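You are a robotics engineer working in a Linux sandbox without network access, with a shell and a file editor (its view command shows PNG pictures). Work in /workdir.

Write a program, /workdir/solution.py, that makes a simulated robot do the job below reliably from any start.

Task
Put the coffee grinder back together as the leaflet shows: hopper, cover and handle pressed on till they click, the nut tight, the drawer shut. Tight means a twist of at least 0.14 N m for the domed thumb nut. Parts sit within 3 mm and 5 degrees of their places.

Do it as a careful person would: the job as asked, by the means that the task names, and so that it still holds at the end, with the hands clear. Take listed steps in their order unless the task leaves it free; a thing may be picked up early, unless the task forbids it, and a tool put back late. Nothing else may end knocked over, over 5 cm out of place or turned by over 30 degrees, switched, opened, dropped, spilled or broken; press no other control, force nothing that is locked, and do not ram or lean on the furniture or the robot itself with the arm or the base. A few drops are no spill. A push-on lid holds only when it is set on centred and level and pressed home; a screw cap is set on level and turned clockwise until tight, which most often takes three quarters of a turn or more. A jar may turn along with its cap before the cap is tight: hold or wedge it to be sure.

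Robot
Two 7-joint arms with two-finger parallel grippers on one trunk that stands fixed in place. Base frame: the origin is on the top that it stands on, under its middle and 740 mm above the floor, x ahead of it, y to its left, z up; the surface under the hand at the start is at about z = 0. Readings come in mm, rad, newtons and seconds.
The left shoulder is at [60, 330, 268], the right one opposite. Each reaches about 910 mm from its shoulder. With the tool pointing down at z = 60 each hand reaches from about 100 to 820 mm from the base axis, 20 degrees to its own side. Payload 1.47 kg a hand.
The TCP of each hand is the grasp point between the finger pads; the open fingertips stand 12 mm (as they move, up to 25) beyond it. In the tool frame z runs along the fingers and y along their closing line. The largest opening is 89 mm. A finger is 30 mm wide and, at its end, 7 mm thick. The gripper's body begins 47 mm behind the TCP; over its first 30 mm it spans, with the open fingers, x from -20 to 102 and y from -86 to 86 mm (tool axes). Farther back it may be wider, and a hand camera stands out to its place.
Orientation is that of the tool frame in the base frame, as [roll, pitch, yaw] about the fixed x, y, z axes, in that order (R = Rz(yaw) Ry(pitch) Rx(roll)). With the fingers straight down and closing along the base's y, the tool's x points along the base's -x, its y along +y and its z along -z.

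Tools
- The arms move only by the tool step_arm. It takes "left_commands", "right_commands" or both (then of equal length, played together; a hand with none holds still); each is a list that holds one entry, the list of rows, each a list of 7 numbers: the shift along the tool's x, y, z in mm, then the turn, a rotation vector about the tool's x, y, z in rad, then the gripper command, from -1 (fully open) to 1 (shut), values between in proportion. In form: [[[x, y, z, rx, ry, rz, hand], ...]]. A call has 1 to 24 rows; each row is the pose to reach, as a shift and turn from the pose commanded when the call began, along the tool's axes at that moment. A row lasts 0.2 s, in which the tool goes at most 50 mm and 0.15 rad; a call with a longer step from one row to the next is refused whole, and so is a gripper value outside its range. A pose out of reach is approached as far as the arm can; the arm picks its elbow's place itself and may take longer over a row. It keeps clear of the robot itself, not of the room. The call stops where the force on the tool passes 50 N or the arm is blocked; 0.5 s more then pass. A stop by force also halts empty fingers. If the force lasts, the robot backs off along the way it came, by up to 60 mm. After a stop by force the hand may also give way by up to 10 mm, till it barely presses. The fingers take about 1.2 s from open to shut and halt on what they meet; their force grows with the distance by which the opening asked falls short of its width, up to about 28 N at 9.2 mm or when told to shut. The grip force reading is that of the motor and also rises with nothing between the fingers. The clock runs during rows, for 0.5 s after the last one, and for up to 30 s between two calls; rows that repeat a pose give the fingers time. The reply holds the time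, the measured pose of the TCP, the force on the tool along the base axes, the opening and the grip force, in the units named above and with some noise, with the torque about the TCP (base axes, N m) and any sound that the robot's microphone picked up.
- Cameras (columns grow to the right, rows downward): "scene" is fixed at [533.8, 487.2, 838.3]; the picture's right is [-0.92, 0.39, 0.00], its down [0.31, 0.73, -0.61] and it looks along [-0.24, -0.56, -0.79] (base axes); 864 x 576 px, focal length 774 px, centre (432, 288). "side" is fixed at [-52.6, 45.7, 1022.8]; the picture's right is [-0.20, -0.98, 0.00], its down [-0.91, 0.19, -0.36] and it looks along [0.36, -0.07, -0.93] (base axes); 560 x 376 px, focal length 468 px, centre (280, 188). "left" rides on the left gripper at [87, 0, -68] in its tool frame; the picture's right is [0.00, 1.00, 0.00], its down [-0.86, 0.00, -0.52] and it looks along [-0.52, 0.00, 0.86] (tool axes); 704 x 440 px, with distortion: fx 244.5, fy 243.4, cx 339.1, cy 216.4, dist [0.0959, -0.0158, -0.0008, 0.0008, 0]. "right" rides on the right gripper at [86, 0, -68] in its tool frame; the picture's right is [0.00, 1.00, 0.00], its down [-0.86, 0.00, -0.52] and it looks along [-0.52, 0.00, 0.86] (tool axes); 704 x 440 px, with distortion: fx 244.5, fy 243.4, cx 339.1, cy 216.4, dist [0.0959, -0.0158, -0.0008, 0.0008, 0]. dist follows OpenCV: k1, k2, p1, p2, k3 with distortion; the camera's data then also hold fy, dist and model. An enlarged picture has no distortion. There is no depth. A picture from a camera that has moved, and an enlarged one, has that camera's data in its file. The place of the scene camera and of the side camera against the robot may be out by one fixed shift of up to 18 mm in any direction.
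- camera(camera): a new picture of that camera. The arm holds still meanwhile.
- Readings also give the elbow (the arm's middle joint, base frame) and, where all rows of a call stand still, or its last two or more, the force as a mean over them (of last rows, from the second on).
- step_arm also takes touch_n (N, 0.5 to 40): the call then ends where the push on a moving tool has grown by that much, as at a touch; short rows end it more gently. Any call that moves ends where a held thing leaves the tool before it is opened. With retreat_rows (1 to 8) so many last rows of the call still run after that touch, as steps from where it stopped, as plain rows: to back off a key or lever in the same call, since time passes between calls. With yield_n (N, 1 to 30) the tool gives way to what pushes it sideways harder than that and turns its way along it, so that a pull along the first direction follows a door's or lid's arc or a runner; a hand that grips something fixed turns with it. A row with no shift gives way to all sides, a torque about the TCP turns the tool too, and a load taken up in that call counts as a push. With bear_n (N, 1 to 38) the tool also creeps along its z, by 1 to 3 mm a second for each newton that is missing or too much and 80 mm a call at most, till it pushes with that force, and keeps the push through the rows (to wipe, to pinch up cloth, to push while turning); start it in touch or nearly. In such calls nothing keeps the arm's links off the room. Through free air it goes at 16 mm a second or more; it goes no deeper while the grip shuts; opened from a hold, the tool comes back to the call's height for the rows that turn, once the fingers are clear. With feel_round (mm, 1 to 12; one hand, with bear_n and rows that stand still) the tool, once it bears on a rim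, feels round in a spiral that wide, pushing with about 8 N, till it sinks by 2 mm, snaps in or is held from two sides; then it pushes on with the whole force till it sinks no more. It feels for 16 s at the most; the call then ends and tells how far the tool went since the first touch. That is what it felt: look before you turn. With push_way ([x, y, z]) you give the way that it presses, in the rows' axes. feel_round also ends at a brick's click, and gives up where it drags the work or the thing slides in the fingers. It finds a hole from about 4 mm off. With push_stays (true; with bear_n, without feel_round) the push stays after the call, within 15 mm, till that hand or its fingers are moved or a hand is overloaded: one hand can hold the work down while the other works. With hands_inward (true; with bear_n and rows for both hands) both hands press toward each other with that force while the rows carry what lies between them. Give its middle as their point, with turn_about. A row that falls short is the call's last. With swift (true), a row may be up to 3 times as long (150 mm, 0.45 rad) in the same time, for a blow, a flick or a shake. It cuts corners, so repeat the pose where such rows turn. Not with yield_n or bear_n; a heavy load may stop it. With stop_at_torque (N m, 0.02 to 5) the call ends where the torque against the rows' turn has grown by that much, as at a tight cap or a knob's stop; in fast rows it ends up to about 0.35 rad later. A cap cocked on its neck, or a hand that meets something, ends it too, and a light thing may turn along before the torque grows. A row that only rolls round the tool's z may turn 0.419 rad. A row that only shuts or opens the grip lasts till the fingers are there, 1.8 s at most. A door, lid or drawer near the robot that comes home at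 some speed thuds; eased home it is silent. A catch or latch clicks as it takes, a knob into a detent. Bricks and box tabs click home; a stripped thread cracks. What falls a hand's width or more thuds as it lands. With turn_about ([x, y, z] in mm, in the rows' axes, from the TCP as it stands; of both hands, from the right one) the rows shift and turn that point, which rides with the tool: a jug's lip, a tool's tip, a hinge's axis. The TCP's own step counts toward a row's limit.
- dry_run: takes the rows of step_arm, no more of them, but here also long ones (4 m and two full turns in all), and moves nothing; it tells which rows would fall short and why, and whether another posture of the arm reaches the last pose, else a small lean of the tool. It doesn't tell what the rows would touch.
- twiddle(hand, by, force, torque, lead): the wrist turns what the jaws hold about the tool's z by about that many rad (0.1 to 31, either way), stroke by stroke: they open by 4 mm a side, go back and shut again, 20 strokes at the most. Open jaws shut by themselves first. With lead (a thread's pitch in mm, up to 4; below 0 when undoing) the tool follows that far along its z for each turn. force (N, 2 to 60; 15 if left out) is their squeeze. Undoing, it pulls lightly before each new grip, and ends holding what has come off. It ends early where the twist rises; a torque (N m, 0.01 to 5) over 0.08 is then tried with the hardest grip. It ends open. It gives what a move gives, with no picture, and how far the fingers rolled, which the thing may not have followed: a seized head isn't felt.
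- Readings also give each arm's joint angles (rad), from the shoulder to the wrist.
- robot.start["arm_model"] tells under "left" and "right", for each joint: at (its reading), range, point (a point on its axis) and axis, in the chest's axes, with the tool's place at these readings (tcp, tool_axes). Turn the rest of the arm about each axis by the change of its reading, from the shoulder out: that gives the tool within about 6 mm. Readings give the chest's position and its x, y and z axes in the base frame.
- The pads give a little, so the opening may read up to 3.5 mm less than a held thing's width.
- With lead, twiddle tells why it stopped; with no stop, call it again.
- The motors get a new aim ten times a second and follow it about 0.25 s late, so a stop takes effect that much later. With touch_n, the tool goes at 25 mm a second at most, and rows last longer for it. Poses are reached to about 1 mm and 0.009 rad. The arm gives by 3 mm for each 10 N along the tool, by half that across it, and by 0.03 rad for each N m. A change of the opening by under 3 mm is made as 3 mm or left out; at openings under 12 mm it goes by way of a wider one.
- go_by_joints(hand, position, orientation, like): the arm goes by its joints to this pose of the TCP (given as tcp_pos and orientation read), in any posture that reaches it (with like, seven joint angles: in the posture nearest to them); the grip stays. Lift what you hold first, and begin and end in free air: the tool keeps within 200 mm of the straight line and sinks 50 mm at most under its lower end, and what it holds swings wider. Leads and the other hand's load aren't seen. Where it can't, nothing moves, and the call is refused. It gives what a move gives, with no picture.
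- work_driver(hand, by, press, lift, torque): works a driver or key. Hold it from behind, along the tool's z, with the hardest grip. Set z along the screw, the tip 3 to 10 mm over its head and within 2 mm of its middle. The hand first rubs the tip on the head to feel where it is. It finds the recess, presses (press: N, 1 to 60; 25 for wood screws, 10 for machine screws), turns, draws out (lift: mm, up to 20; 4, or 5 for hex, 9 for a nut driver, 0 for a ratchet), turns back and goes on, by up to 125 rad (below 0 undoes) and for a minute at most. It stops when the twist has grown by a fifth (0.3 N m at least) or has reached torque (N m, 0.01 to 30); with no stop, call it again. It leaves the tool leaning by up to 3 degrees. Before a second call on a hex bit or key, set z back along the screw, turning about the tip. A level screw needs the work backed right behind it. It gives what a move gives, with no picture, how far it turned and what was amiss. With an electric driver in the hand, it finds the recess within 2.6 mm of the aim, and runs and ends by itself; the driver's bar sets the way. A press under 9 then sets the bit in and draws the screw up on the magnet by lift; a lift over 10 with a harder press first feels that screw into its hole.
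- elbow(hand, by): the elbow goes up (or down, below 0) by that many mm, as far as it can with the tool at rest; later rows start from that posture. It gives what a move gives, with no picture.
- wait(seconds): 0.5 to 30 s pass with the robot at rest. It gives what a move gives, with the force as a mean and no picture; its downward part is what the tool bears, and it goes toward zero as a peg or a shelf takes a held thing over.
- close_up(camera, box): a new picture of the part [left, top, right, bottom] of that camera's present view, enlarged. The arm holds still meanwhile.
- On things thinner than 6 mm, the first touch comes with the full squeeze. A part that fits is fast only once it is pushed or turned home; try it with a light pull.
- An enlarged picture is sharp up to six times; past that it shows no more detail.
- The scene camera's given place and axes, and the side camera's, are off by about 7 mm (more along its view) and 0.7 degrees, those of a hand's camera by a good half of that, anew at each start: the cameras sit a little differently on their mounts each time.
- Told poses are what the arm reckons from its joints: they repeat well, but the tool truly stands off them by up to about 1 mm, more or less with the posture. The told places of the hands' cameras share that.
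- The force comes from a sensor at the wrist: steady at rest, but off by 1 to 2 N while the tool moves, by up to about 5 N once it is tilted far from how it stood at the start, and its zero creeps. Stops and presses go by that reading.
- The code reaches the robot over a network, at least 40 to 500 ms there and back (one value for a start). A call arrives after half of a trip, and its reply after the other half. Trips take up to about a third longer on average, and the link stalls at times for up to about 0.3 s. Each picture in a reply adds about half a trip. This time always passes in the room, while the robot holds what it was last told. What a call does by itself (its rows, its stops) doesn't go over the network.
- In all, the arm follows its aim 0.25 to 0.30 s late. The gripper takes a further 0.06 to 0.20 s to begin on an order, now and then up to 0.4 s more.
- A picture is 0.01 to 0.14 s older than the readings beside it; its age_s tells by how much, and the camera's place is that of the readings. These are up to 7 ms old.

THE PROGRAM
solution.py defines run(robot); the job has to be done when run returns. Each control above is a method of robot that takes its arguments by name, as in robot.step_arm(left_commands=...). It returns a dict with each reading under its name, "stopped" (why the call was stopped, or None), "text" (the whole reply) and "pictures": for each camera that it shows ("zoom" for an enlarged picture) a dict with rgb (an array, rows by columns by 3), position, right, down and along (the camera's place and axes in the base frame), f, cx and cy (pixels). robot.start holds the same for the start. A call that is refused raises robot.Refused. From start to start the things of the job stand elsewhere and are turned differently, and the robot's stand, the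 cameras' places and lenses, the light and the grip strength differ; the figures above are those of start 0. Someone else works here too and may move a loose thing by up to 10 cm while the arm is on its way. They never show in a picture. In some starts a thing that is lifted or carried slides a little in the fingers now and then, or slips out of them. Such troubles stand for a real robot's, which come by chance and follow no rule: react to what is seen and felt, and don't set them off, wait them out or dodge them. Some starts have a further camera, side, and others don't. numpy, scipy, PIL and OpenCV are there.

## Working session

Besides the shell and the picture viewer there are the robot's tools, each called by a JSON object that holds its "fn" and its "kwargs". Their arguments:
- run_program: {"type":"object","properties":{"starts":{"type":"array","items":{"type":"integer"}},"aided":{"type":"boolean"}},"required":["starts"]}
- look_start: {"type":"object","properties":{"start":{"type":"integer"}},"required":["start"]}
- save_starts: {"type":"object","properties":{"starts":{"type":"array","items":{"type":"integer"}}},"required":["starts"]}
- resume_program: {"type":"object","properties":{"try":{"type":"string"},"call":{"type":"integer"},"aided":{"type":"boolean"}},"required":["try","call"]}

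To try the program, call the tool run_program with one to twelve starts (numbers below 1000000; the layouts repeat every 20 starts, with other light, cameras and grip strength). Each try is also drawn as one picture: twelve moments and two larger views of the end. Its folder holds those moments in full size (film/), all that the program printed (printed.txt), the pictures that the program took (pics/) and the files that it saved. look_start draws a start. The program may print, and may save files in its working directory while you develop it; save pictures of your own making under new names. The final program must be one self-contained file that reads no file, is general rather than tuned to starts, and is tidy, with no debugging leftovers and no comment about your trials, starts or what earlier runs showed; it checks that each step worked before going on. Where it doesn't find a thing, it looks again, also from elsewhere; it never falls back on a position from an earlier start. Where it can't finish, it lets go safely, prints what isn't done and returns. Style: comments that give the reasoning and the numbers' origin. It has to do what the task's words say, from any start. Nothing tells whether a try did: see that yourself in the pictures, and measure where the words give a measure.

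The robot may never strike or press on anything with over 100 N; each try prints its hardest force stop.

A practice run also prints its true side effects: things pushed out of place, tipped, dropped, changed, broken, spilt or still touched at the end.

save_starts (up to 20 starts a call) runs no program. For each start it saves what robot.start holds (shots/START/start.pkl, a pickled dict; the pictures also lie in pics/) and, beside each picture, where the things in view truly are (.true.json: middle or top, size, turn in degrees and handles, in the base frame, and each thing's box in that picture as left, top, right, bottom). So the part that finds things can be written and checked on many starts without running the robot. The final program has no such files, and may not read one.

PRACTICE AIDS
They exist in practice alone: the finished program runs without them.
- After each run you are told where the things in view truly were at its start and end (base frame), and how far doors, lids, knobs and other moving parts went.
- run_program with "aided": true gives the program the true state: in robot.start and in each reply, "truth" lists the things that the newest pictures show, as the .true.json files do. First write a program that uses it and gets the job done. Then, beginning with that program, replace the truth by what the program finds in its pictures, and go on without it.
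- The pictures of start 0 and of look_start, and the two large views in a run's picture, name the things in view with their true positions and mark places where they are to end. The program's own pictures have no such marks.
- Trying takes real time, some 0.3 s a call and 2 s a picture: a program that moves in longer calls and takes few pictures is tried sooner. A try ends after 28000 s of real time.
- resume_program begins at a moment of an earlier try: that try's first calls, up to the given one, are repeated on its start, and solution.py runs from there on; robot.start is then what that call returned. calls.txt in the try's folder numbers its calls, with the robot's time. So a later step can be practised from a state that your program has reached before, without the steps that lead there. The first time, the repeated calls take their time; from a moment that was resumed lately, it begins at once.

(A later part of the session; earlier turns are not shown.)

```bash
cd /workdir; ls dev; wc -l dev/p*.py dev/dtail.py; cat dev/b.sh; ls runs | tail -20
```

```text
005_start15.pkl
006_start12.pkl
b.sh
b34.pkl
base.py
cal0.py
dtail.py
dv.py
e1.py
e10.py
e11.py
e12.py
e13.py
e14.py
e15.py
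e16.py
e17.py
e18.py
e19.py
e2.py
e3.py
e4.py
e5.py
e6.py
e7.py
e8.py
e9.py
ecommon.py
m13.pkl
meas.py
mk.sh
mont.py
old
p1_geometry.py
p2_parts.py
p3_vision.py
p4_motion.py
p4b_search.py
p5_parts.py
p6_handling.py
p7_job.py
sh.sh
t1.py
t10.py
t11.py
t12.py
t13.py
t14.py
t15.py
t16.py
t17.py
t18.py
t19.py
t2.py
t3.py
t4.py
t5.py
t6.py
t7.py
t8.py
t9.py
t_pinch.py
   240 dev/p1_geometry.py
    70 dev/p2_parts.py
   200 dev/p3_vision.py
   468 dev/p4_motion.py
   124 dev/p4b_search.py
    97 dev/p5_parts.py
   372 dev/p6_handling.py
   447 dev/p7_job.py
    96 dev/dtail.py
  2114 total
#!/bin/bash
# b.sh [resume-checkpoint|-] [last step]
cd /workdir; r=${1:--}; [ "$r" = - ] && r=None || r="'$r'"
(cat dev/p[1-7]*.py dev/dtail.py; echo "RESUME=$r; LAST=${2:-99}") > solution.py; python3 -m pyflakes solution.py 2>/dev/null; python3 -c "exec(open('solution.py').read())"
028_start7
028_start9
029_start6
030_start6
031_start6
032_start2
033_start6
034_start0
035_start0
036_start0
037_start0
038_start1
038_start2
039_start1
040_start21
040_start27
040_start29
040_start30
040_start31
040_start36
```

```bash
cd /workdir; cat dev/p1_geometry.py dev/p2_parts.py
```

```text
import itertools
import math
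import re

import cv2
import numpy as np
from scipy.spatial import cKDTree
from scipy.spatial.transform import Rotation

# ============================================================================
# Poses: 4 x 4 matrices, in mm and rad
# ============================================================================

X, Y, Z = np.eye(3)


def shift(*v):
    T = np.eye(4)
    T[:3, 3] = v[0] if len(v) == 1 else v
    return T


def turn(vector):
    T = np.eye(4)
    T[:3, :3] = cv2.Rodrigues(np.asarray(vector, float))[0]
    return T


def inv(T):
    out = np.eye(4)
    out[:3, :3] = T[:3, :3].T
    out[:3, 3] = -T[:3, :3].T @ T[:3, 3]
    return out


def apply(T, points):
    return np.asarray(points) @ T[:3, :3].T + T[:3, 3]


def rotvec(T):
    return Rotation.from_matrix(T[:3, :3]).as_rotvec()


def norm(v):
    return np.linalg.norm(v, axis=-1)


def about(point, vector):
    """A turn about an axis through a point."""
    return shift(point) @ turn(vector) @ shift(-np.asarray(point, float))


def swing(a, b):
    """The rotation vector of the shortest turn from direction a to b."""
    axis = np.cross(a, b)
    if norm(axis) < 1e-9:
        return np.zeros(3) if a @ b > 0 else math.pi * np.cross(a, X if abs(a[0]) < 0.9 else Y)
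    return axis / norm(axis) * math.atan2(norm(axis), a @ b)


def between(A, B, share):
    T = A @ turn(share * rotvec(inv(A) @ B))
    T[:3, 3] = A[:3, 3] + share * (B[:3, 3] - A[:3, 3])
    return T


def tilt_of(T):
    return math.acos(np.clip(T[2, 2], -1, 1))


def yaw_of(T):
    return math.atan2(T[1, 0], T[0, 0])


def wrap(angle):
    return (angle + math.pi) % (2 * math.pi) - math.pi


def circle(n):
    a = (np.arange(n) + 0.5) * 2 * math.pi / n
    return np.column_stack([np.cos(a), np.sin(a), np.zeros(n)])


def spaced(a, b, step):
    n = max(1, round(float(norm(np.subtract(b, a))) / step))
    return np.add(a, np.outer((np.arange(n) + 0.5) / n, np.subtract(b, a)))


# ============================================================================
# Shapes: unions of boxes and turned solids
# ============================================================================

class Box:
    def __init__(self, x, y, z):
        self.lo, self.hi = np.sort(np.array([x, y, z], float), axis=1).T

    def distance(self, P):
        """Signed distance, below zero inside."""
        d = np.maximum(self.lo - P, P - self.hi)
        return norm(np.maximum(d, 0)) + np.minimum(d.max(-1), 0)

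    def hides(self, P, eye):
        ray = eye - P
        ray = np.where(np.abs(ray) < 1e-9, 1e-9, ray)
        a, b = (self.lo + 0.1 - P) / ray, (self.hi - 0.1 - P) / ray
        return np.maximum(np.minimum(a, b).max(1), 0) < np.minimum(np.maximum(a, b).min(1), 1)

    def corners(self):
        return np.array(list(itertools.product(*zip(self.lo, self.hi))))

    def surface(self, step):
        axes = [np.linspace(a, b, 2 + int((b - a) / step)) for a, b in zip(self.lo, self.hi)]
        P = np.stack(np.meshgrid(*axes), -1).reshape(-1, 3)
        return P[self.distance(P) > -1e-6]

    def lines(self):
        return [(a, b) for a, b in itertools.combinations(self.corners(), 2) if np.sum(a != b) == 1]


class Lathe:
    """A closed (radius, height) outline, counter-clockwise, turned about the z axis of frame."""

    def __init__(self, outline, frame=np.eye(4)):
        self.a = np.array(outline, float)
        self.b = np.roll(self.a, -1, 0)
        along = self.b - self.a
        self.normal = np.column_stack([along[:, 1], -along[:, 0]]) / norm(along)[:, None]
        self.frame, self.back = frame, inv(frame)

    def distance(self, P):
        P = apply(self.back, P)
        q = np.stack([norm(P[:, :2]), P[:, 2]], -1)[:, None] - self.a
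        e = self.b - self.a
        d = norm(q - e * np.clip((q * e).sum(-1) / (e * e).sum(-1), 0, 1)[..., None])
        level = (q[..., 1] >= 0) != (q[..., 1] >= e[:, 1])
        crossed = level & ((e[:, 0] * q[..., 1] - e[:, 1] * q[..., 0]) * e[:, 1] > 0)
        return d[:, self.a[:, 0] + self.b[:, 0] > 0].min(1) * np.where(crossed.sum(1) % 2, -1, 1)

    def hides(self, P, eye):
        """Whether the ray to the eye crosses one of the cones or flat rings of the surface."""
        P = apply(self.back, P)
        D = apply(self.back, eye) - P
        D /= norm(D)[:, None]
        hidden = np.zeros(len(P), bool)
        with np.errstate(all="ignore"):
            for (r0, z0), (r1, z1) in zip(self.a, self.b):
                if z0 == z1:
                    t = (z0 - P[:, 2]) / D[:, 2]
                    r = norm(P[:, :2] + t[:, None] * D[:, :2])
                    hidden |= (t > 0.3) & ((r - r0) * (r - r1) < 0)
                elif r0 + r1 > 0:
                    k = (r1 - r0) / (z1 - z0)
                    r, dr = r0 + k * (P[:, 2] - z0), k * D[:, 2]
                    a = (D[:, :2] ** 2).sum(1) - dr ** 2
                    b = (P[:, :2] * D[:, :2]).sum(1) - r * dr
                    root = np.sqrt(b * b - a * ((P[:, :2] ** 2).sum(1) - r ** 2))
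                    for t in ((-b - root) / a, (-b + root) / a):
                        z = P[:, 2] + t * D[:, 2]
                        hidden |= (t > 0.3) & ((z - z0) * (z - z1) < 0)
        return hidden

    def rings(self, rows, step):
        """Points round the axis for each (radius, height), their outward directions and rows."""
        out = [circle(max(8, round(2 * math.pi * r / step))) for r, _ in rows]
        row = np.repeat(np.arange(len(rows)), [len(c) for c in out])
        out = np.vstack(out)
        return out * rows[row, :1] + rows[row, 1:] * Z, out, row

    def surface(self, step):
        rows = [self.a] + [spaced(a, b, step) for a, b in zip(self.a, self.b) if a[0] + b[0] > 0]
        return apply(self.frame, self.rings(np.vstack(rows), step)[0])

    def edges(self, eye, step):
        """Creases (bends of over 35 degrees) and the outline as seen from the eye."""
        eye = apply(self.back, eye)
        P, out, row = self.rings(self.a, step)
        faces = [((out * n[:, :1] + n[:, 1:] * Z) * (eye - P)).sum(1) > 0
                 for n in (self.normal[row], self.normal[row - 1])]
        crease = (self.normal[row] * self.normal[row - 1]).sum(1) < 0.82
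        keep = (self.a[row, 0] > 0) & ((faces[0] != faces[1]) | (crease & faces[0]))
        points, tangents = [P[keep]], [np.cross(Z, out[keep])]
        for a, b, n in zip(self.a, self.b, self.normal):
            if n[0] > 0.05 and norm(eye[:2]) > 0:
                c = (n[0] * a[0] - n[1] * (eye[2] - a[1])) / (n[0] * norm(eye[:2]))
                for side in (-1, 1) if abs(c) < 1 else ():
                    angle = math.atan2(eye[1], eye[0]) + side * math.acos(c)
                    way = np.array([math.cos(angle), math.sin(angle), 0])
                    p, q = way * a[0] + a[1] * Z, way * b[0] + b[1] * Z
                    points.append(spaced(p, q, step))
                    tangents.append(np.tile((q - p) / norm(q - p), (len(points[-1]), 1)))
        return apply(self.frame, np.vstack(points)), np.vstack(tangents) @ self.frame[:3, :3].T


class Shape:
    """Solids, and further visible lines (marks: polylines). Edges are sampled every step mm."""

    def __init__(self, solids, step=2.0, marks=()):
        self.solids, self.step = solids, step
        self.lathes = [s for s in solids if isinstance(s, Lathe)]
        points, tangents = [np.zeros((0, 3))], [np.zeros((0, 3))]
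        for a, b in [line for s in solids if isinstance(s, Box) for line in s.lines()]:
            P, t = spaced(a, b, step), (b - a) / norm(b - a)
            # A box's edge shows where one or three of the four quarters round it are solid.
            u, v = np.roll(t, 1), np.roll(t, 2)
            solid = sum((self.distance(P + 0.2 * (i * u + j * v)) < 0).astype(int)
                        for i in (-1, 1) for j in (-1, 1))
            points.append(P[solid % 2 == 1])
            tangents.append(np.tile(t, (len(points[-1]), 1)))
        for mark in marks:
            for a, b in zip(np.array(mark[:-1], float), np.array(mark[1:], float)):
                points.append(spaced(a, b, step))
                tangents.append(np.tile((b - a) / norm(b - a), (len(points[-1]), 1)))
        self.points, self.tangents = np.vstack(points), np.vstack(tangents)
        self.cloud = np.vstack([s.surface(max(step, 2.5)) for s in solids])
        self.middle = (self.cloud.min(0) + self.cloud.max(0)) / 2
        self.radius = norm(self.cloud - self.middle).max()

    def distance(self, P):
        return np.min([s.distance(P) for s in self.solids], 0)

    def hides(self, P, eye):
        return np.any([s.hides(P, eye) for s in self.solids], 0)

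    def edges(self, eye):
        """Points and directions of the edges that an eye at this place sees."""
        found = [(self.points, self.tangents)] + [s.edges(eye, self.step) for s in self.lathes]
        P, T = (np.vstack(part) for part in zip(*found))
        sight = (eye - P) / norm(eye - P)[:, None]
        keep = ~self.hides(P, eye) & (np.abs((sight * T).sum(1)) < 0.94)
        return P[keep], T[keep]


def ring_mark(radius, z, n=40):
    points = circle(n) * radius + z * Z
    return np.vstack([points, points[:1]])


def square_mark(half, z):
    return [(half * i, half * j, z) for i, j in ((1, 1), (-1, 1), (-1, -1), (1, -1), (1, 1))]


# ----------------------------------------------------------------------------
# The grinder's parts, measured in enlarged pictures. Each has its origin in
# the middle of its underside, z up as it is built in.
# ----------------------------------------------------------------------------

# The drawer's opening faces -x.
HOUSING = Shape([Box((-61.6, 61.6), (-61.6, 61.6), (0, 9.4)), Box((-59, 59), (-59, 59), (85.1, 95)),
                 Box((-52, 52), (36.6, 52), (9.4, 85.1)), Box((-52, 52), (-52, -36.6), (9.4, 85.1)),
                 Box((-52, 52), (-36.6, 36.6), (45, 85.1)), Box((44, 52), (-36.6, 36.6), (9.4, 45))],
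                step=4, marks=[ring_mark(21.2, 95)])
# It slides in along +x; the origin lies under the back of its front panel.
DRAWER = Shape([Box((0, 93), (-34.5, 34.5), (0.4, 4.6)), Box((88.7, 93), (-34.5, 34.5), (0.4, 34.7)),
                Box((0, 93), (30.8, 34.5), (0.4, 34.7)), Box((0, 93), (-34.5, -30.8), (0.4, 34.7)),
                Box((-5.7, 0), (-39.4, 39.4), (0, 38.4)),
                Lathe([(0, 0), (5, 0), (7.9, 11), (7.9, 14), (5, 17.7), (0, 17.7)],
                      shift(-5.7, 0, 18.5) @ turn(-math.pi / 2 * Y))],
               step=3, marks=[[(0, 30.8, 4.6), (88.7, 30.8, 4.6), (88.7, -30.8, 4.6), (0, -30.8, 4.6)]])
RING = Shape([Lathe([(14.7, 0), (19.4, 0), (20.5, 2), (20.5, 22), (26.1, 22), (26.1, 32), (18.6, 32),
                     (14.7, 27.6)])])
SPINDLE = Shape([Lathe([(0, 0), (2.5, 0), (2.5, 8), (8, 8), (13.5, 20), (6, 50), (3.95, 50), (3.95, 128.8),
                        (0, 128.8)]),
                 Box((-2.75, 2.75), (-2.75, 2.75), (128.8, 141)),
                 Lathe([(0, 141), (2.45, 141), (2.45, 151), (1.6, 152.3), (0, 152.3)])], step=1.5)
HOPPER = Shape([Lathe([(28, 0), (30.7, 0), (30.7, 9.5), (39.9, 20.5), (45.4, 33.2), (46.1, 34), (46.1, 43.1),
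                       (43, 43.1), (43, 35), (37.2, 21.7), (28, 10.6)])], step=3)
COVER = Shape([Lathe([(4.5, 0), (42.3, 0), (42.3, 5.3), (46.3, 5.3), (41.8, 12), (29.8, 19.5), (13.3, 23.9),
                      (12.1, 37), (4.5, 37)])], step=2.5)
COLLAR = Shape([Lathe([(4.5, 0), (14.85, 0), (14.85, 8.2), (4.5, 8.2)])], step=1.2)
WASHER = Shape([Lathe([(4.8, 0), (11.05, 0), (11.05, 4), (4.8, 4)])], step=1.2)
# The origin lies under the square hole; the arm runs along +x to the handle's pin.
CRANK_PIN = 76.3
CRANK = Shape([Box((-10.1, 10.1), (-10.1, 10.1), (0, 14.2)), Box((10.1, 84.3), (-6, 6), (0, 7)),
               Lathe([(0, 7), (2.9, 7), (2.9, 22.5), (1.9, 24), (0, 24)], shift(CRANK_PIN, 0, 0))],
              step=1.5, marks=[square_mark(3.13, 14.2), square_mark(3.13, 0)])
NUT = Shape([Lathe([(2.6, 0), (10.8, 0), (10.8, 11.9), (7.9, 18.1), (0, 19), (0, 12), (2.6, 12)])], step=1.2)
HANDLE = Shape([Lathe([(3, 0), (9, 0), (14, 19), (14.5, 25), (11, 32), (0, 34.3), (0, 17), (3, 17)])],
               step=1.5)

# What is fixed to the work board, from the housing's place: the battens round the housing, the
# spindle's holder, and the rests for the crank, the washer and the collar.
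FIXTURES = Shape([Box((63.5 * s, 74 * s), (-45, 45), (0, 7)) for s in (1, -1)]
                 + [Box((-45, 45), (63.5 * s, 74 * s), (0, 7)) for s in (1, -1)]
                 + [Lathe([(14.7, 0), (19.5, 0), (19.5, 31), (14.7, 31)], shift(55, -125, 0))]
                 + [Box((-57, -37), (y - 3.5, y + 3.5), (0, 8)) for y in (-128, -194)]
                 + [Box((-12, 2), (-203, -187), (0, 8)), Box((46, 64), (-204, -186), (0, 6))], step=3)

# ----------------------------------------------------------------------------
# The gripper in its tool frame, from the data sheet and from side views
# ----------------------------------------------------------------------------

WIDEST = 89.0
PALM = [Box((-26, 26), (-52, 52), (-90, -47)), Box((-40, 38), (-53, 53), (-185, -90)),
        Box((-64, -38), (-19, 19), (-119, -78)),                # the box on its back
        Box((68, 104), (-14, 14), (-88, -48)), Box((30, 80), (-8, 8), (-124, -82))]  # camera, strut


def tip_z(gap):
    """How far the fingertips stand beyond the TCP: they ride on links of 55 mm."""
    return math.sqrt(55 ** 2 - (gap / 2 - 8.6) ** 2) - 30


def fingers(gap):
    """Boxes round the two pads, then round their backs and links."""
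    y, z = gap / 2, tip_z(gap)
    one = [(15, y, y + 6.5, z - 38, z), (9, y + 6, y + 13, z - 40, z - 7),
           (15, min(y + 2, 18), y + 17, -47, z - 35), (8, y + 10, y + 30, -70, z - 42),
           (8, y + 30, y + 52 - 10 * gap / WIDEST, -80, z - 55)]
    return [Box((-x, x), (s * y0, s * y1), (z0, z1)) for x, y0, y1, z0, z1 in one for s in (1, -1)]
```

```bash
cd /workdir; cat dev/p3_vision.py
```

```text
# ============================================================================
# Pictures, and fitting a shape's edges to them
# ============================================================================

def frame_of(picture):
    u, _, v = np.linalg.svd(np.column_stack([picture[k] for k in ("right", "down", "along")]))
    T = shift(picture["position"])
    T[:3, :3] = u @ v
    return T


class Mount:
    """Where the hand camera sits in the tool frame: as told, and as it truly does."""

    def __init__(self, told):
        self.told, self.true = told, told


def clearness(gx, gy, nx, ny):
    """How clearly (0 to 1) colour gradients show an edge with this normal, and their size along it.
    A gradient of 0.025 a pixel, about that of the bench's wood grain, counts half."""
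    across = norm(gx * nx + gy * ny)
    return np.maximum(across - 1.5 * norm(gy * nx - gx * ny), 0) / (across + 0.025), across


class View:
    """An enlarged picture of the hand camera (these have no distortion), aimed at a point."""

    def __init__(self, picture, mount, gap, aim):
        self.rgb, self.mount = picture["rgb"], mount
        self.focal = np.array([picture["f"], picture.get("fy", picture["f"])])
        self.centre = np.array([picture["cx"], picture["cy"]]) - 0.5
        self.size = np.array(self.rgb.shape[1::-1])
        self.tool = frame_of(picture) @ inv(mount.told)
        self.fingers = [Box(*zip(b.lo - 2, b.hi + 2)) for b in fingers(gap) + PALM[:1]]
        self.slopes = {}
        self.scale = self.pixels_per_mm(aim)

    @property
    def camera(self):
        return self.tool @ self.mount.true

    def project(self, P, camera=None):
        P = apply(inv(self.camera if camera is None else camera), P)
        return P[..., :2] / np.maximum(P[..., 2:], 1) * self.focal + self.centre

    def shows(self, P, others=()):
        """Which points are in the picture and not behind the fingers or other (shape, pose)s."""
        u = self.project(P)
        seen = np.all((u > 2) & (u < self.size - 3), 1)
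        eye = self.camera[:3, 3]
        for solid, T in [(box, self.tool) for box in self.fingers] + list(others):
            seen[seen] = ~solid.hides(apply(inv(T), P[seen]), apply(inv(T), eye))
        return seen

    def pixels_per_mm(self, point):
        C = self.camera
        return self.focal[0] / max((point - C[:3, 3]) @ C[:3, 2], 20)

    def slope(self, level):
        """Colour gradients, halved in size level times. Logarithms make them independent of the
        light; colour counts double against brightness, so that shadows count for less."""
        if level not in self.slopes:
            image = np.log(self.rgb.astype(np.float32) + 20)
            grey = image.mean(2, keepdims=True)
            image = grey + 2 * (image - grey)
            for _ in range(level):
                image = cv2.pyrDown(image)
            image = cv2.GaussianBlur(image, (0, 0), 0.8 if level else 1.1)
            self.slopes[level] = [cv2.Sobel(image, -1, *d, scale=1 / 8) for d in ((1, 0), (0, 1))]
        return self.slopes[level]

    def edge_strength(self, u, normal, offsets, level):
        """How clearly (0 to 1) an edge runs across each normal, at each offset along it."""
        at = ((u[:, None] + normal[:, None] * offsets[:, None]) / 2 ** level).astype(np.float32)
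        gx, gy = (cv2.remap(g, at, None, cv2.INTER_LINEAR) for g in self.slope(level))
        return clearness(gx, gy, normal[:, 0, None, None], normal[:, 1, None, None])


class Contour:
    """A shape's visible edge points in some views, with the edges that the pictures show
    within reach (mm) on either side of them."""

    SAMPLES = 41

    def __init__(self, shape, T, views, reach, others):
        self.reach = reach
        self.offsets = np.linspace(-reach, reach, self.SAMPLES)
        self.pivot = apply(T, shape.middle)
        tables = []
        for i, view in enumerate(views):
            C = view.camera
            P, tangent = shape.edges(apply(inv(T), C[:3, 3]))
            P, tangent = apply(T, P), tangent @ T[:3, :3].T
            seen = view.shows(P, others)
            P, tangent = P[seen], tangent[seen]
            if len(P) < 5:
                continue
            u = view.project(P)
            along = view.project(P + 0.1 * tangent) - u
            normal = along[:, ::-1] * [1, -1] / norm(along)[:, None]
            scale = view.pixels_per_mm(self.pivot)
            # How far (mm) each point moves along its normal as it moves along the base's axes,
            # as the part turns about its middle, and as the camera shifts and turns on its mount.
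            way = np.column_stack([((view.project(P + 0.1 * a) - u) * normal).sum(1)
                                   for a in (X, Y, Z)]) / (0.1 * scale)
            moves = np.hstack([way, np.cross(P - self.pivot, way),
                               -way @ C[:3, :3], -np.cross(P - C[:3, 3], way) @ C[:3, :3]])
            level = int(np.clip(math.log2(scale * max(reach / 16, 0.22)) + 0.5, 0, 3))
            # The arm stands off its reading by up to 1 mm, so each of several views may shift a little.
            slack = np.zeros((len(P), 2 * len(views)))
            slack[:, 2 * i:2 * i + 2] = normal * 0.5 * (len(views) > 1)
            # Neighbouring points share their errors: a view counts like 30 independent ones.
            tables.append((moves, slack, np.full(len(P), 30 / len(P)),
                           *view.edge_strength(u, normal, self.offsets * scale, level)))
        self.count = sum(len(t[0]) for t in tables)
        if self.count:
            self.moves, self.slack, self.share, self.strength, self.slope = map(np.concatenate, zip(*tables))

    def peaks(self):
        """The offset and clearness of each sample that is the crest of an edge."""
        a, b, c = self.slope[:, :-2], self.slope[:, 1:-1], self.slope[:, 2:]
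        crest = (b > a) & (b >= c)
        between_samples = np.where(crest, (a - c) / np.minimum(2 * (a - 2 * b + c), -1e-9), 0)
        step = self.offsets[1] - self.offsets[0]
        return self.offsets[1:-1] + between_samples * step, self.strength[:, 1:-1] * crest

    def sweep(self, freedom, rng):
        """The best of many random moves, drawn ever closer round the best so far. The columns of
        freedom are the likely moves, one standard deviation each."""
        pick = slice(None, None, self.count // 350 + 1)
        step = self.offsets[1] - self.offsets[0]
        moves = (self.moves[pick] @ freedom / step).astype(np.float32)
        table = self.strength[pick] - self.strength[pick].mean(1, keepdims=True)
        table[:, [0, -1]] = 0
        rows = np.arange(len(table)) * self.SAMPLES
        best = np.zeros((1, freedom.shape[1]))
        for spread, blur in ((1.0, 2.0), (0.45, 1.3), (0.2, 0.8), (0.08, 0.5)):
            smooth = cv2.GaussianBlur(table, (13, 1), blur).ravel()
            tries = best[rng.integers(len(best), size=2500)]
            tries = np.vstack([best, tries + spread * rng.standard_normal(tries.shape)])
            at = np.clip(tries.astype(np.float32) @ moves.T + self.SAMPLES / 2, 0, self.SAMPLES - 1)
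            merit = smooth[at.astype(int) + rows].mean(1) - 0.002 * (tries ** 2).sum(1)
            best = tries[np.argsort(-merit)[:25]]
        return freedom @ best[0]

    def settle(self, freedom):
        """Least squares on the nearest crests, with an ever narrower reach. Gives the move and its
        support: the mean clearness of the edges on the contour, less that of those beside it."""
        offsets, clear = self.peaks()
        A = np.hstack([self.moves @ freedom, self.slack])
        x = np.zeros(A.shape[1])

        def near(width, beside=0.0):
            return clear * np.exp(-0.5 * (((offsets - (A @ x)[:, None]) / self.reach - beside) / width) ** 2)

        for width in (0.3, 0.25, 0.2, 0.15, 0.12, 0.1, 0.1):
            weight = near(width)
            total = weight.sum(1)
            aim = (weight * offsets).sum(1) / (total + 1e-9)
            w = self.share * total / (total + 0.15)
            x = np.linalg.solve(A.T @ (A * w[:, None]) + 0.1 * np.eye(len(x)), A.T @ (w * aim))
        on, *off = (near(0.11, beside).max(1).mean() for beside in (0, -0.6, -0.4, 0.4, 0.6))
        return freedom @ x[:freedom.shape[1]], on - np.mean(off)


def freedom_of(shifts=(), turns=(), mount=(0, 0)):
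    """Columns of likely moves: shifts and turns of the part (base frame), and of the camera."""
    columns = [np.r_[v, np.zeros(9)] for v in shifts] + [np.r_[0, 0, 0, v, np.zeros(6)] for v in turns]
    columns += [np.eye(12)[6 + i] * mount[i // 3] for i in range(6) if mount[i // 3]]
    return np.array(columns).T


class Match:
    """A fitted pose. Its support is about 0 for a chance fit. Its evidence also grows with the length
    of edge that is explained, which tells a part from itself turned over."""

    def __init__(self, pose, support=0.0, count=0):
        self.pose, self.support, self.evidence = pose, support, count * (support - 0.1)


def fit(shape, T, views, freedom, reach, others=(), finest=3.0):
    """Moves the pose T (and the camera's mount, if it is free) till the shape's edges lie on
    those of the pictures, looking for them first within reach and at last within finest mm."""
    rng = np.random.default_rng(0)
    first = reach
    while True:
        contour = Contour(shape, T, views, reach, others)
        if contour.count < 20:
            return Match(T)
        if reach > finest:
            move = contour.sweep(freedom * reach / first, rng)
        else:
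            move, support = contour.settle(freedom)
        T = shift(move[:3]) @ about(contour.pivot, move[3:6]) @ T
        views[0].mount.true = views[0].mount.true @ shift(move[6:9]) @ turn(move[9:])
        if reach <= finest:
            return Match(T, support, contour.count)
        reach = max(reach / 2.2, finest)
```

```bash
cd /workdir; cat dev/p4_motion.py
```

```text
# ============================================================================
# The arm, the room that it moves in, and its motions
# ============================================================================

DOWN = np.diag([-1.0, 1.0, -1.0, 1.0])  # fingers straight down, closing along y
BOARD_TOP = 10.0
LINK_RADIUS = 68
PALM_CLOUD = np.vstack([b.surface(14) for b in PALM])


class Trouble(Exception):
    """A step did not go as planned."""


class Knock(Trouble):
    """The arm met something where it expected free air."""


class NoRoom(Trouble):
    """The arm can't get to where it should."""


def easiest(options, cost):
    least, best = min([(math.inf, None)] + [(cost(option), option) for option in options], key=lambda pair: pair[0])
    if least == math.inf:
        raise NoRoom("there is no room for the hand")
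    return best


class Chain:
    """One arm's kinematics, from the arm model in the start's readings."""

    def __init__(self, start, side):
        model = start["arm_model"][side]
        chest = shift(start["chest position"])
        chest[:3, :3] = np.array(start["chest axes"]).T
        self.at, self.range = np.array(model["at"]), np.array(model["range"])
        self.points = apply(chest, model["point"])
        self.axes = np.array(model["axis"]) @ chest[:3, :3].T
        self.axes /= norm(self.axes)[:, None]
        tool = shift(model["tcp"])
        tool[:3, :3] = Rotation.from_matrix(np.array(model["tool_axes"]).T).as_matrix()
        self.tool = chest @ tool
        self.mirror = 1 if side == "right" else -1

    def forward(self, q):
        """The tool's pose, and a point on and the direction of each joint's axis."""
        R, p = np.eye(3), np.zeros(3)
        points, axes = np.empty((7, 3)), np.empty((7, 3))
        for i, angle in enumerate(q - self.at):
            points[i], axes[i] = R @ self.points[i] + p, R @ self.axes[i]
            R = R @ cv2.Rodrigues(self.axes[i] * angle)[0]
            p = points[i] - R @ self.points[i]
        T = shift(p)
        T[:3, :3] = R
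        return T @ self.tool, points, axes

    def solve(self, T, seed=None):
        """Joint angles with the elbow up, as the arm itself holds it, or None. Poses near a
        stretched arm, a straight wrist or the end of the last joint's range count as out of reach."""
        reach = T[:3, 3] - 247 * T[:3, 2] - self.points[1]
        if norm(reach) > 730:
            return None
        if seed is None:
            seed = np.array([self.mirror * math.atan2(reach[1], reach[0]), 0.3, 0.15, 1.6, 0, 1.3, 0])
            seed[6] = self.mirror * yaw_of(inv(self.forward(seed)[0]) @ T)
        q = np.array(seed, float)
        for _ in range(30):
            now, points, axes = self.forward(q)
            error = np.r_[T[:3, 3] - now[:3, 3], 200 * rotvec(T @ inv(now)), 100 * (0.15 - q[2])]
            if norm(error) < 0.5:
                q[6] = wrap(q[6])
                ok = 0.6 < q[3] < 3.08 and 0.2 < q[5] < 2.75 and abs(q[6]) < 2.85 and abs(q[4]) < 2.7
                return q if ok else None
            J = np.vstack([np.cross(axes, now[:3, 3] - points).T, 200 * axes.T, 100 * np.eye(7)[2]])
            step = np.linalg.solve(J.T @ J + 30 * np.eye(7), J.T @ error)
            q += step * min(1, 0.5 / np.abs(step).max())
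        return None

    def links(self, q):
        """Centres of balls of LINK_RADIUS that hold the upper arm (the first three), the elbow,
        the forearm and the wrist (the last three)."""
        T, points, axes = self.forward(q)
        bend = points[6] - 97 * T[:3, 2]
        return np.vstack([points[1] + np.outer((0.35, 0.6, 0.85), points[2] - points[1]),
                          points[3] + 25 * axes[3], points[3] - 25 * axes[3],
                          spaced(points[3], points[4], 45), points[4], bend, (bend + points[6]) / 2])


def joint_line(a, b, step):
    """Joint angles from a to b, so close that no joint moves the hand by more than step mm."""
    n = math.ceil(max(np.abs(b - a) * [700, 700, 400, 500, 250, 250, 110]) / step + 1e-6)
    return [a + (b - a) * (i + 1) / n for i in range(n)]


def hand_points(tool, gap):
    return apply(tool, np.vstack([PALM_CLOUD] + [b.corners() for b in fingers(gap)]))


class Room:
    """What is known to be where. The furniture is given from the housing, which is wedged on
    its work board; all sizes are measured in the pictures and rounded outward."""

    BOARD = Box((-205, 95), (-235, 235), (-10, 0))
    BOARD_EDGE = np.vstack([spaced(a, b, 2) for a, b in BOARD.lines() if a[2] == b[2] == 0])
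    FURNITURE = [Box((-262, 400), (-425, -380), (-800, 960)),  # the bench's side wall
                 Box((285, 400), (-425, 650), (-10, 960)),     # its back wall
                 Box((-355, 400), (-425, 650), (945, 1050)),   # its roof
                 Box((-45, 200), (330, 560), (-10, 115)),      # laundry on its left end
                 Box((-350, -70), (-450, -410), (420, 715)),   # the towel behind the side wall
                 Box((-675, 0), (-440, -410), (690, 1500)),    # the towel's rail and its hanger
                 Box((-1500, -850), (-1500, 650), (0, 1500)),  # the rest of the yard is left alone
                 Box((-1500, 400), (-1500, -820), (0, 1500))]
    LEAFLET_FOOT, LEAFLET_SLOPE = 108.0, 0.70                  # x of its foot, and dx/dz
    # The robot's own camera post and feet, in the base frame.
    POST = [Box((-150, 100), (-45, 45), (0, 130)), Box((-150, 55), (-35, 35), (0, 900))]
    FEET = [Box((-10, 130), (260, 400), (0, 330)), Box((-10, 130), (-400, -260), (0, 330))]

    def __init__(self):
        self.bench = None  # the housing's place, without its slight turn
        self.things = {}   # name: (shape, pose)
        self.clicks = 0    # push fits that were heard to snap in, less those heard to pop out

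    def listen(self, reply):
        heard = str(reply.get("heard"))
        self.clicks += heard.count("snap") + heard.count("click") - heard.count("pop")

    def ground(self, P):
        """The height of the board or of the bench's top under each point."""
        q = P[..., :2] - self.bench[:2, 3]
        on = np.all((q > self.BOARD.lo[:2]) & (q < self.BOARD.hi[:2]), -1)
        return self.bench[2, 3] - np.where(on, 0, BOARD_TOP)

    def to_furniture(self, P, clear_of_feet=slice(None)):
        distances = [box.distance(P) for box in self.POST] + [box.distance(P[clear_of_feet]) for box in self.FEET]
        if self.bench is None:
            # Till the bench's place is known, the hand keeps to the space in front of the robot.
            distances += [620 - P[:, 0], 330 + P[:, 1]]
        else:
            q = apply(inv(self.bench), P)
            distances += [box.distance(q) for box in self.FURNITURE]
            leaflet = self.LEAFLET_FOOT + self.LEAFLET_SLOPE * (q[:, 2] + BOARD_TOP) - q[:, 0]
            distances.append(np.max([leaflet / math.hypot(1, self.LEAFLET_SLOPE), q[:, 1] - 190, -385 - q[:, 1]], 0))
        return min(d.min() for d in distances)

    def to_ground(self, P):
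        if self.bench is None:
            return P[:, 2].min() - 150
        q = apply(inv(self.bench), P)
        return min(self.BOARD.distance(q).min(), q[:, 2].min() + BOARD_TOP)

    def others(self, *names):
        return [thing for name, thing in self.things.items() if name not in names]


class Obstacles:
    """The room with some things and the other arm in it, ready for many questions of distance."""

    def __init__(self, room, things, other_hand=None):
        self.room = room
        far = np.array([[0, 0, -1e4]])
        clouds = [far] + [apply(T, shape.cloud) for shape, T in things]
        self.other_arm = self.other_hand = far
        if other_hand:
            self.other_arm = other_hand.chain.links(other_hand.q)
            self.other_hand = hand_points(other_hand.T, other_hand.gap)[::4]
            clouds.append(apply(other_hand.T, np.vstack([b.surface(8) for b in PALM + fingers(other_hand.gap)])))
        self.cloud = np.vstack(clouds)
        self.tree = cKDTree(self.cloud)

    def to_solids(self, P):
        """The distance of some points from the furniture and from the other arm."""
        return min(self.room.to_furniture(P), norm(P[:, None] - self.other_arm).min() - LINK_RADIUS)

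    def to_things(self, tool, boxes):
        """The distance (up to 30) from boxes in the tool frame to the things."""
        P = apply(inv(tool), self.cloud)
        P = P[np.all((P > (-94, -120, -215)) & (P < (134, 120, 55)), 1)]
        least = 30
        for box in boxes:
            near = P[np.all((P > box.lo - least) & (P < box.hi + least), 1)]
            if len(near):
                least = min(least, box.distance(near).min())
        return least

    def to_hand(self, tool, gap):
        return min(self.to_things(tool, fingers(gap) + PALM), self.to_solids(hand_points(tool, gap)[::2]))

    def to_load(self, P):
        return min(self.tree.query(P, distance_upper_bound=50)[0].min(), self.to_solids(P[::4]), 50)

    def to_links(self, centres):
        """The robot itself refuses to bring an arm within some 55 mm of the other hand."""
        return min(self.tree.query(centres, distance_upper_bound=120)[0].min(),
                   self.room.to_furniture(centres, slice(3, None)),
                   norm(centres[:, None] - self.other_hand).min() - 60,
                   norm(centres[:, None] - self.other_arm).min() - LINK_RADIUS) - LINK_RADIUS


class Hand:
    """One hand. Rows are reckoned from the measured pose, so that errors don't add up."""

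    def __init__(self, robot, side, room):
        self.robot, self.side, self.room = robot, side, room
        self.chain = Chain(robot.start, side)
        self.other = None
        self.asked_gap = WIDEST
        self.load = None  # the shape that it holds, and its pose in the tool frame
        self.read(robot.start)
        self.mount = Mount(inv(self.T) @ frame_of(robot.start["pictures"][side]))

    def obstacles(self, *skip):
        return Obstacles(self.room, self.room.others(*skip), self.other)

    # ---- Motions along given lines

    def read(self, reply):
        self.T = shift(reply[self.side + "_tcp_pos"])
        self.T[:3, :3] = Rotation.from_euler("xyz", reply[self.side + "_orientation"]).as_matrix()
        self.q = np.array(reply[self.side + "_joint angles"])
        self.gap = reply[self.side + "_finger_gap"]
        self.force = np.array(reply[self.side + "_ft_force"])
        self.room.listen(reply)
        return reply

    def stopped(self, reply):
        """Takes in a reply, and tells why the move was stopped. A part that is lost is trouble."""
        why = self.read(reply)["stopped"]
        if why and "left the tool" in why and self.load:
            self.load = None
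            raise Trouble("it slipped out of the fingers")
        return why

    def play(self, poses, touch=None, give_way=None):
        """Runs through the poses. With touch (N), tells whether such a push ended the move."""
        options = {key: n for key, n in (("touch_n", touch), ("yield_n", give_way)) if n}
        grip = float(np.clip(1 - 2 * self.asked_gap / WIDEST, -1, 1))
        base = self.T
        for i in range(0, len(poses), 24):
            steps = [inv(base) @ T for T in poses[i:i + 24]]
            rows = [[*map(float, T[:3, 3]), *map(float, rotvec(T)), grip] for T in steps]
            why = self.stopped(self.robot.step_arm(**{self.side + "_commands": [rows]}, **options))
            base = base @ steps[-1]
            if why and "left the tool" in why:
                return self.line(poses[-1], 10, touch=touch)
            if why and not touch:
                raise (Knock if "force" in why else Trouble)(why)
            if why:
                return True
        return False

    def line(self, T, step=30.0, rest=1, touch=None):
        n = math.ceil(max(norm(T[:3, 3] - self.T[:3, 3]) / step, norm(rotvec(inv(self.T) @ T)) / 0.12, 1))
        return self.play([between(self.T, T, (i + 1) / n) for i in range(n)] + [T] * rest, touch)

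    def settle(self, T, step=10.0):
        """The arm stops up to 1 mm off its aim; small further moves take that out."""
        for _ in range(4):
            if norm(self.T[:3, 3] - T[:3, 3]) < 0.25 and norm(rotvec(inv(self.T) @ T)) < 0.004:
                break
            self.line(T, step)

    def set_gap(self, gap, give_way=None):
        self.asked_gap = float(np.clip(gap, 0, WIDEST))
        self.play([self.T] * (8 if give_way else 1), give_way=give_way)
        self.play([self.T] * 2)

    def resting_force(self):
        self.stopped(self.robot.wait(seconds=0.5))
        return self.force

    # ---- Motions through free air

    def clearance(self, obstacles, q):
        """How far the arm and its load are from things and furniture, and from the ground."""
        T = self.chain.forward(q)[0]
        near = min(obstacles.to_hand(T, self.gap), obstacles.to_links(self.chain.links(q)))
        low = self.room.to_ground(hand_points(T, self.gap))
        if self.load:
            points = apply(T @ self.load[1], self.load[0].cloud[::3])
            near, low = min(near, obstacles.to_load(points)), min(low, self.room.to_ground(points))
        return np.array([near, low])

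    def strain(self, tool, gap, obstacles, least=1.5):
        """A cost for bent joints and lack of room at a pose; infinite if it can't be taken."""
        q = self.chain.solve(tool)
        if q is None or self.room.to_ground(hand_points(tool, gap)) < 0.3:
            return math.inf
        room = min(obstacles.to_hand(tool, gap), obstacles.to_links(self.chain.links(q)))
        return 0.15 * abs(q[6]) + abs(q[4]) + 6 / (room + 1) if room > least else math.inf

    @staticmethod
    def needed(q, margin, ends):
        """Near the ends of a way, the arm needs only as much room as the ends have."""
        return np.min([margin] + [room - 1.5 + 30 * np.abs(q - end).max() for end, room in ends], 0)

    def route(self, goal, obstacles):
        """Joint angles along a way to the goal that keeps clear of everything: straight in joint
        space if that will do, else over higher places at its ends or nearer the shoulder."""
        start = self.chain.solve(self.T, self.q)
        if start is None or np.abs(start - self.q).max() > 0.7:
            return None

        def above(q):
            T = self.chain.forward(q)[0]
            inward = (self.chain.points[1] - T[:3, 3]) * [1, 1, 0]
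            yield q
            for up, back in ((50, 0), (110, 0), (60, 60), (180, 0), (130, 70), (250, 0),
                             (220, 110), (120, 170), (230, 230)):
                via = self.chain.solve(shift(up * Z + back * inward / norm(inward)) @ T, q)
                if via is not None and abs(via[6] - q[6]) < 2:
                    yield via

        known = {}

        def clear(a, b, margin):
            key = a.tobytes(), b.tobytes(), margin
            if key not in known:
                steps = joint_line(a, b, 16)
                known[key] = all(np.all(self.clearance(obstacles, q) >= self.needed(q, margin, ends))
                                 for q in steps[2::4] + steps[::4] + steps[1::2])
            return known[key]

        ends = [(q, self.clearance(obstacles, q)) for q in (start, goal)]
        ways = [(start, a, b, goal) for a, b in itertools.product(above(start), above(goal))]
        ways.sort(key=lambda way: sum(len(joint_line(a, b, 5)) for a, b in zip(way, way[1:])))
        # Loose parts may be moved unseen, so ways that pass above all of them come first.
        for margin in ((22, 65), (10, 30)):
            for way in ways:
                legs = [(a, b) for a, b in zip(way, way[1:]) if a is not b]
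                if all(clear(a, b, margin) for a, b in legs):
                    return [q for a, b in legs for q in joint_line(a, b, 450)]
        return None

    def random_route(self, goal, obstacles):
        """A way found by growing random trees from both ends till they meet, then cut short.
        The wrist and the hand also keep clear of their own upper arm."""
        rng = np.random.default_rng(0)
        weight = np.array([5, 5, 3, 4, 2, 2, 0.7])

        def room(q):
            T, links = self.chain.forward(q)[0], self.chain.links(q)
            wrist = np.vstack([links[-3:], apply(T, [-30 * Z, -110 * Z])])
            return np.r_[self.clearance(obstacles, q), links[:, 2].min() - LINK_RADIUS,
                         norm(wrist[:, None] - links[:4]).min() - 2 * LINK_RADIUS]

        def advance(a, b):
            for q in joint_line(a, b, 22):
                if np.any(room(q) < self.needed(q, (20, 65, 80, 20), ends)):
                    return a, False
                a = q
            return b, True

        def grow(tree, aim, most):
            nearest = int(norm((np.array([q for q, _ in tree]) - aim) * weight).argmin())
            a = tree[nearest][0]
            q, there = advance(a, a + (aim - a) * min(1, most / (norm((aim - a) * weight) + 1e-9)))
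            if q is not a:
                tree.append((q, nearest))
            return there

        def branch(tree):
            i = len(tree) - 1
            while i is not None:
                q, i = tree[i]
                yield q

        ends = [(q, room(q)) for q in (self.q, goal)]
        trees = [[(q, None)] for q, _ in ends]
        low, high = self.chain.range.T + [[0.12], [-0.12]]
        for attempt in range(2000):
            one, other = trees[::1 if attempt % 2 else -1]
            aim = self.q + rng.random() * (goal - self.q) + 0.8 * rng.standard_normal(7)
            grow(one, np.clip(aim, low, high), 3)
            if grow(other, one[-1][0], math.inf):
                way = list(branch(trees[0]))[::-1] + list(branch(trees[1]))[1:]
                for _ in range(60):
                    i, j = sorted(rng.integers(len(way), size=2))
                    if j > i + 1 and advance(way[i], way[j])[1]:
                        del way[i + 1:j]
                return [q for a, b in zip(way, way[1:]) for q in joint_line(a, b, 300)]
        return None

    def swing_to(self, q):
        """One leg by the joints. Where the robot refuses that, rows follow the same way."""
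        T = self.chain.forward(q)[0]
        angles = Rotation.from_matrix(T[:3, :3]).as_euler("xyz")
        try:
            why = self.stopped(self.robot.go_by_joints(
                hand=self.side, position=T[:3, 3].tolist(), orientation=angles.tolist(), like=q.tolist()))
            if why:
                raise (Knock if "force" in why else Trouble)(why)
        except self.robot.Refused:
            poses = [self.T]
            for via in joint_line(self.q, q, 25):
                pose = self.chain.forward(via)[0]
                n = math.ceil(max(norm(pose[:3, 3] - poses[-1][:3, 3]) / 45,
                                  norm(rotvec(inv(pose) @ poses[-1])) / 0.14, 1))
                poses += [between(poses[-1], pose, (i + 1) / n) for i in range(n)]
            self.play(poses[1:] + [poses[-1]])

    def travel(self, T):
        """Goes to a pose through free air."""
        goal, obstacles = self.chain.solve(T), self.obstacles()
        if goal is None or self.clearance(obstacles, goal).min() < 0:
            raise NoRoom("there is no room for the hand")
        way = self.route(goal, obstacles) or self.random_route(goal, obstacles)
        if not way:
            raise NoRoom("there is no free way for the arm")
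        for q in way:
            self.swing_to(q)
        if 2 < norm(self.T[:3, 3] - T[:3, 3]) < 40:
            self.line(T)
        if norm(self.T[:3, 3] - T[:3, 3]) > 6:
            raise NoRoom("the arm fell short")

    # ---- The hand's camera

    def look(self, point, half):
        """An enlarged picture of what lies within half mm of a point."""
        lens = self.robot.start["pictures"][self.side]
        p = apply(inv(self.T @ self.mount.true), point)
        p[2] = max(p[2], 30)
        size = np.array(lens["rgb"].shape[1::-1])
        # Past six times an enlarged picture gains no detail.
        box = size / 2 * np.clip(half * lens["f"] * norm(p) / p[2] ** 2 / (size[1] / 2), 1 / 6, 1)
        centre = np.clip(p[:2] / p[2] * lens["f"] + (lens["cx"], lens["cy"]), box, size - box)
        reply = self.robot.close_up(camera=self.side, box=[int(v) for v in (*centre - box, *centre + box)])
        self.room.listen(reply)
        return View(reply["pictures"]["zoom"], self.mount, self.gap, point)

    def look_round(self, point, half, distance, count, steep=0.0, hidden_by=()):
        """Pictures of a point from several sides, with the point above the fingers in each. They
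        are taken from at least this steeply above (sine), and past the things that could hide it."""
        options, obstacles = [], self.obstacles()
        targets = point + np.vstack([np.zeros(3), 0.25 * half * circle(6)])
        for yaw, (lean, off), far in itertools.product(
                np.arange(12) * math.pi / 6, ((0.5, 0.08), (0.25, 0.08), (0, 0.08), (0, 0.35), (-0.25, 0.08),
                                              (-0.25, 0.35), (-0.5, 0.35)), (1, 1.4)):
            T = turn(yaw * Z) @ DOWN @ turn(lean * Y)
            camera = T @ self.mount.true
            back = camera[:3, :3] @ (math.sin(off) * Y - math.cos(off) * Z)
            eye = point + far * distance * back
            T[:3, 3] = eye - camera[:3, 3]
            q = self.chain.solve(T) if back[2] > steep else None
            if q is not None:
                hidden = np.any([np.zeros(len(targets))] + [shape.hides(apply(inv(P), targets), apply(inv(P), eye))
                                                            for shape, P in hidden_by], 0)
                options.append((10 * hidden.mean() + 6 * (far - 1), T, q, back))
        views, ways = [], []

        def cost(option):
            own, _, q, back = option
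            alike = max([0] + [back @ way - 0.65 for way in ways])
            return own + 20 * alike + 0.5 * norm((q - self.q) * [2, 2, 0, 2, 1, 1, 0.6])

        while options and len(views) < count:
            options.sort(key=cost)
            _, T, q, back = options.pop(0)
            if np.all(self.clearance(obstacles, q) > (16, 50)):
                try:
                    self.travel(T)
                except NoRoom:
                    continue
                views.append(self.look(point, half))
                ways.append(back)
        return views
```

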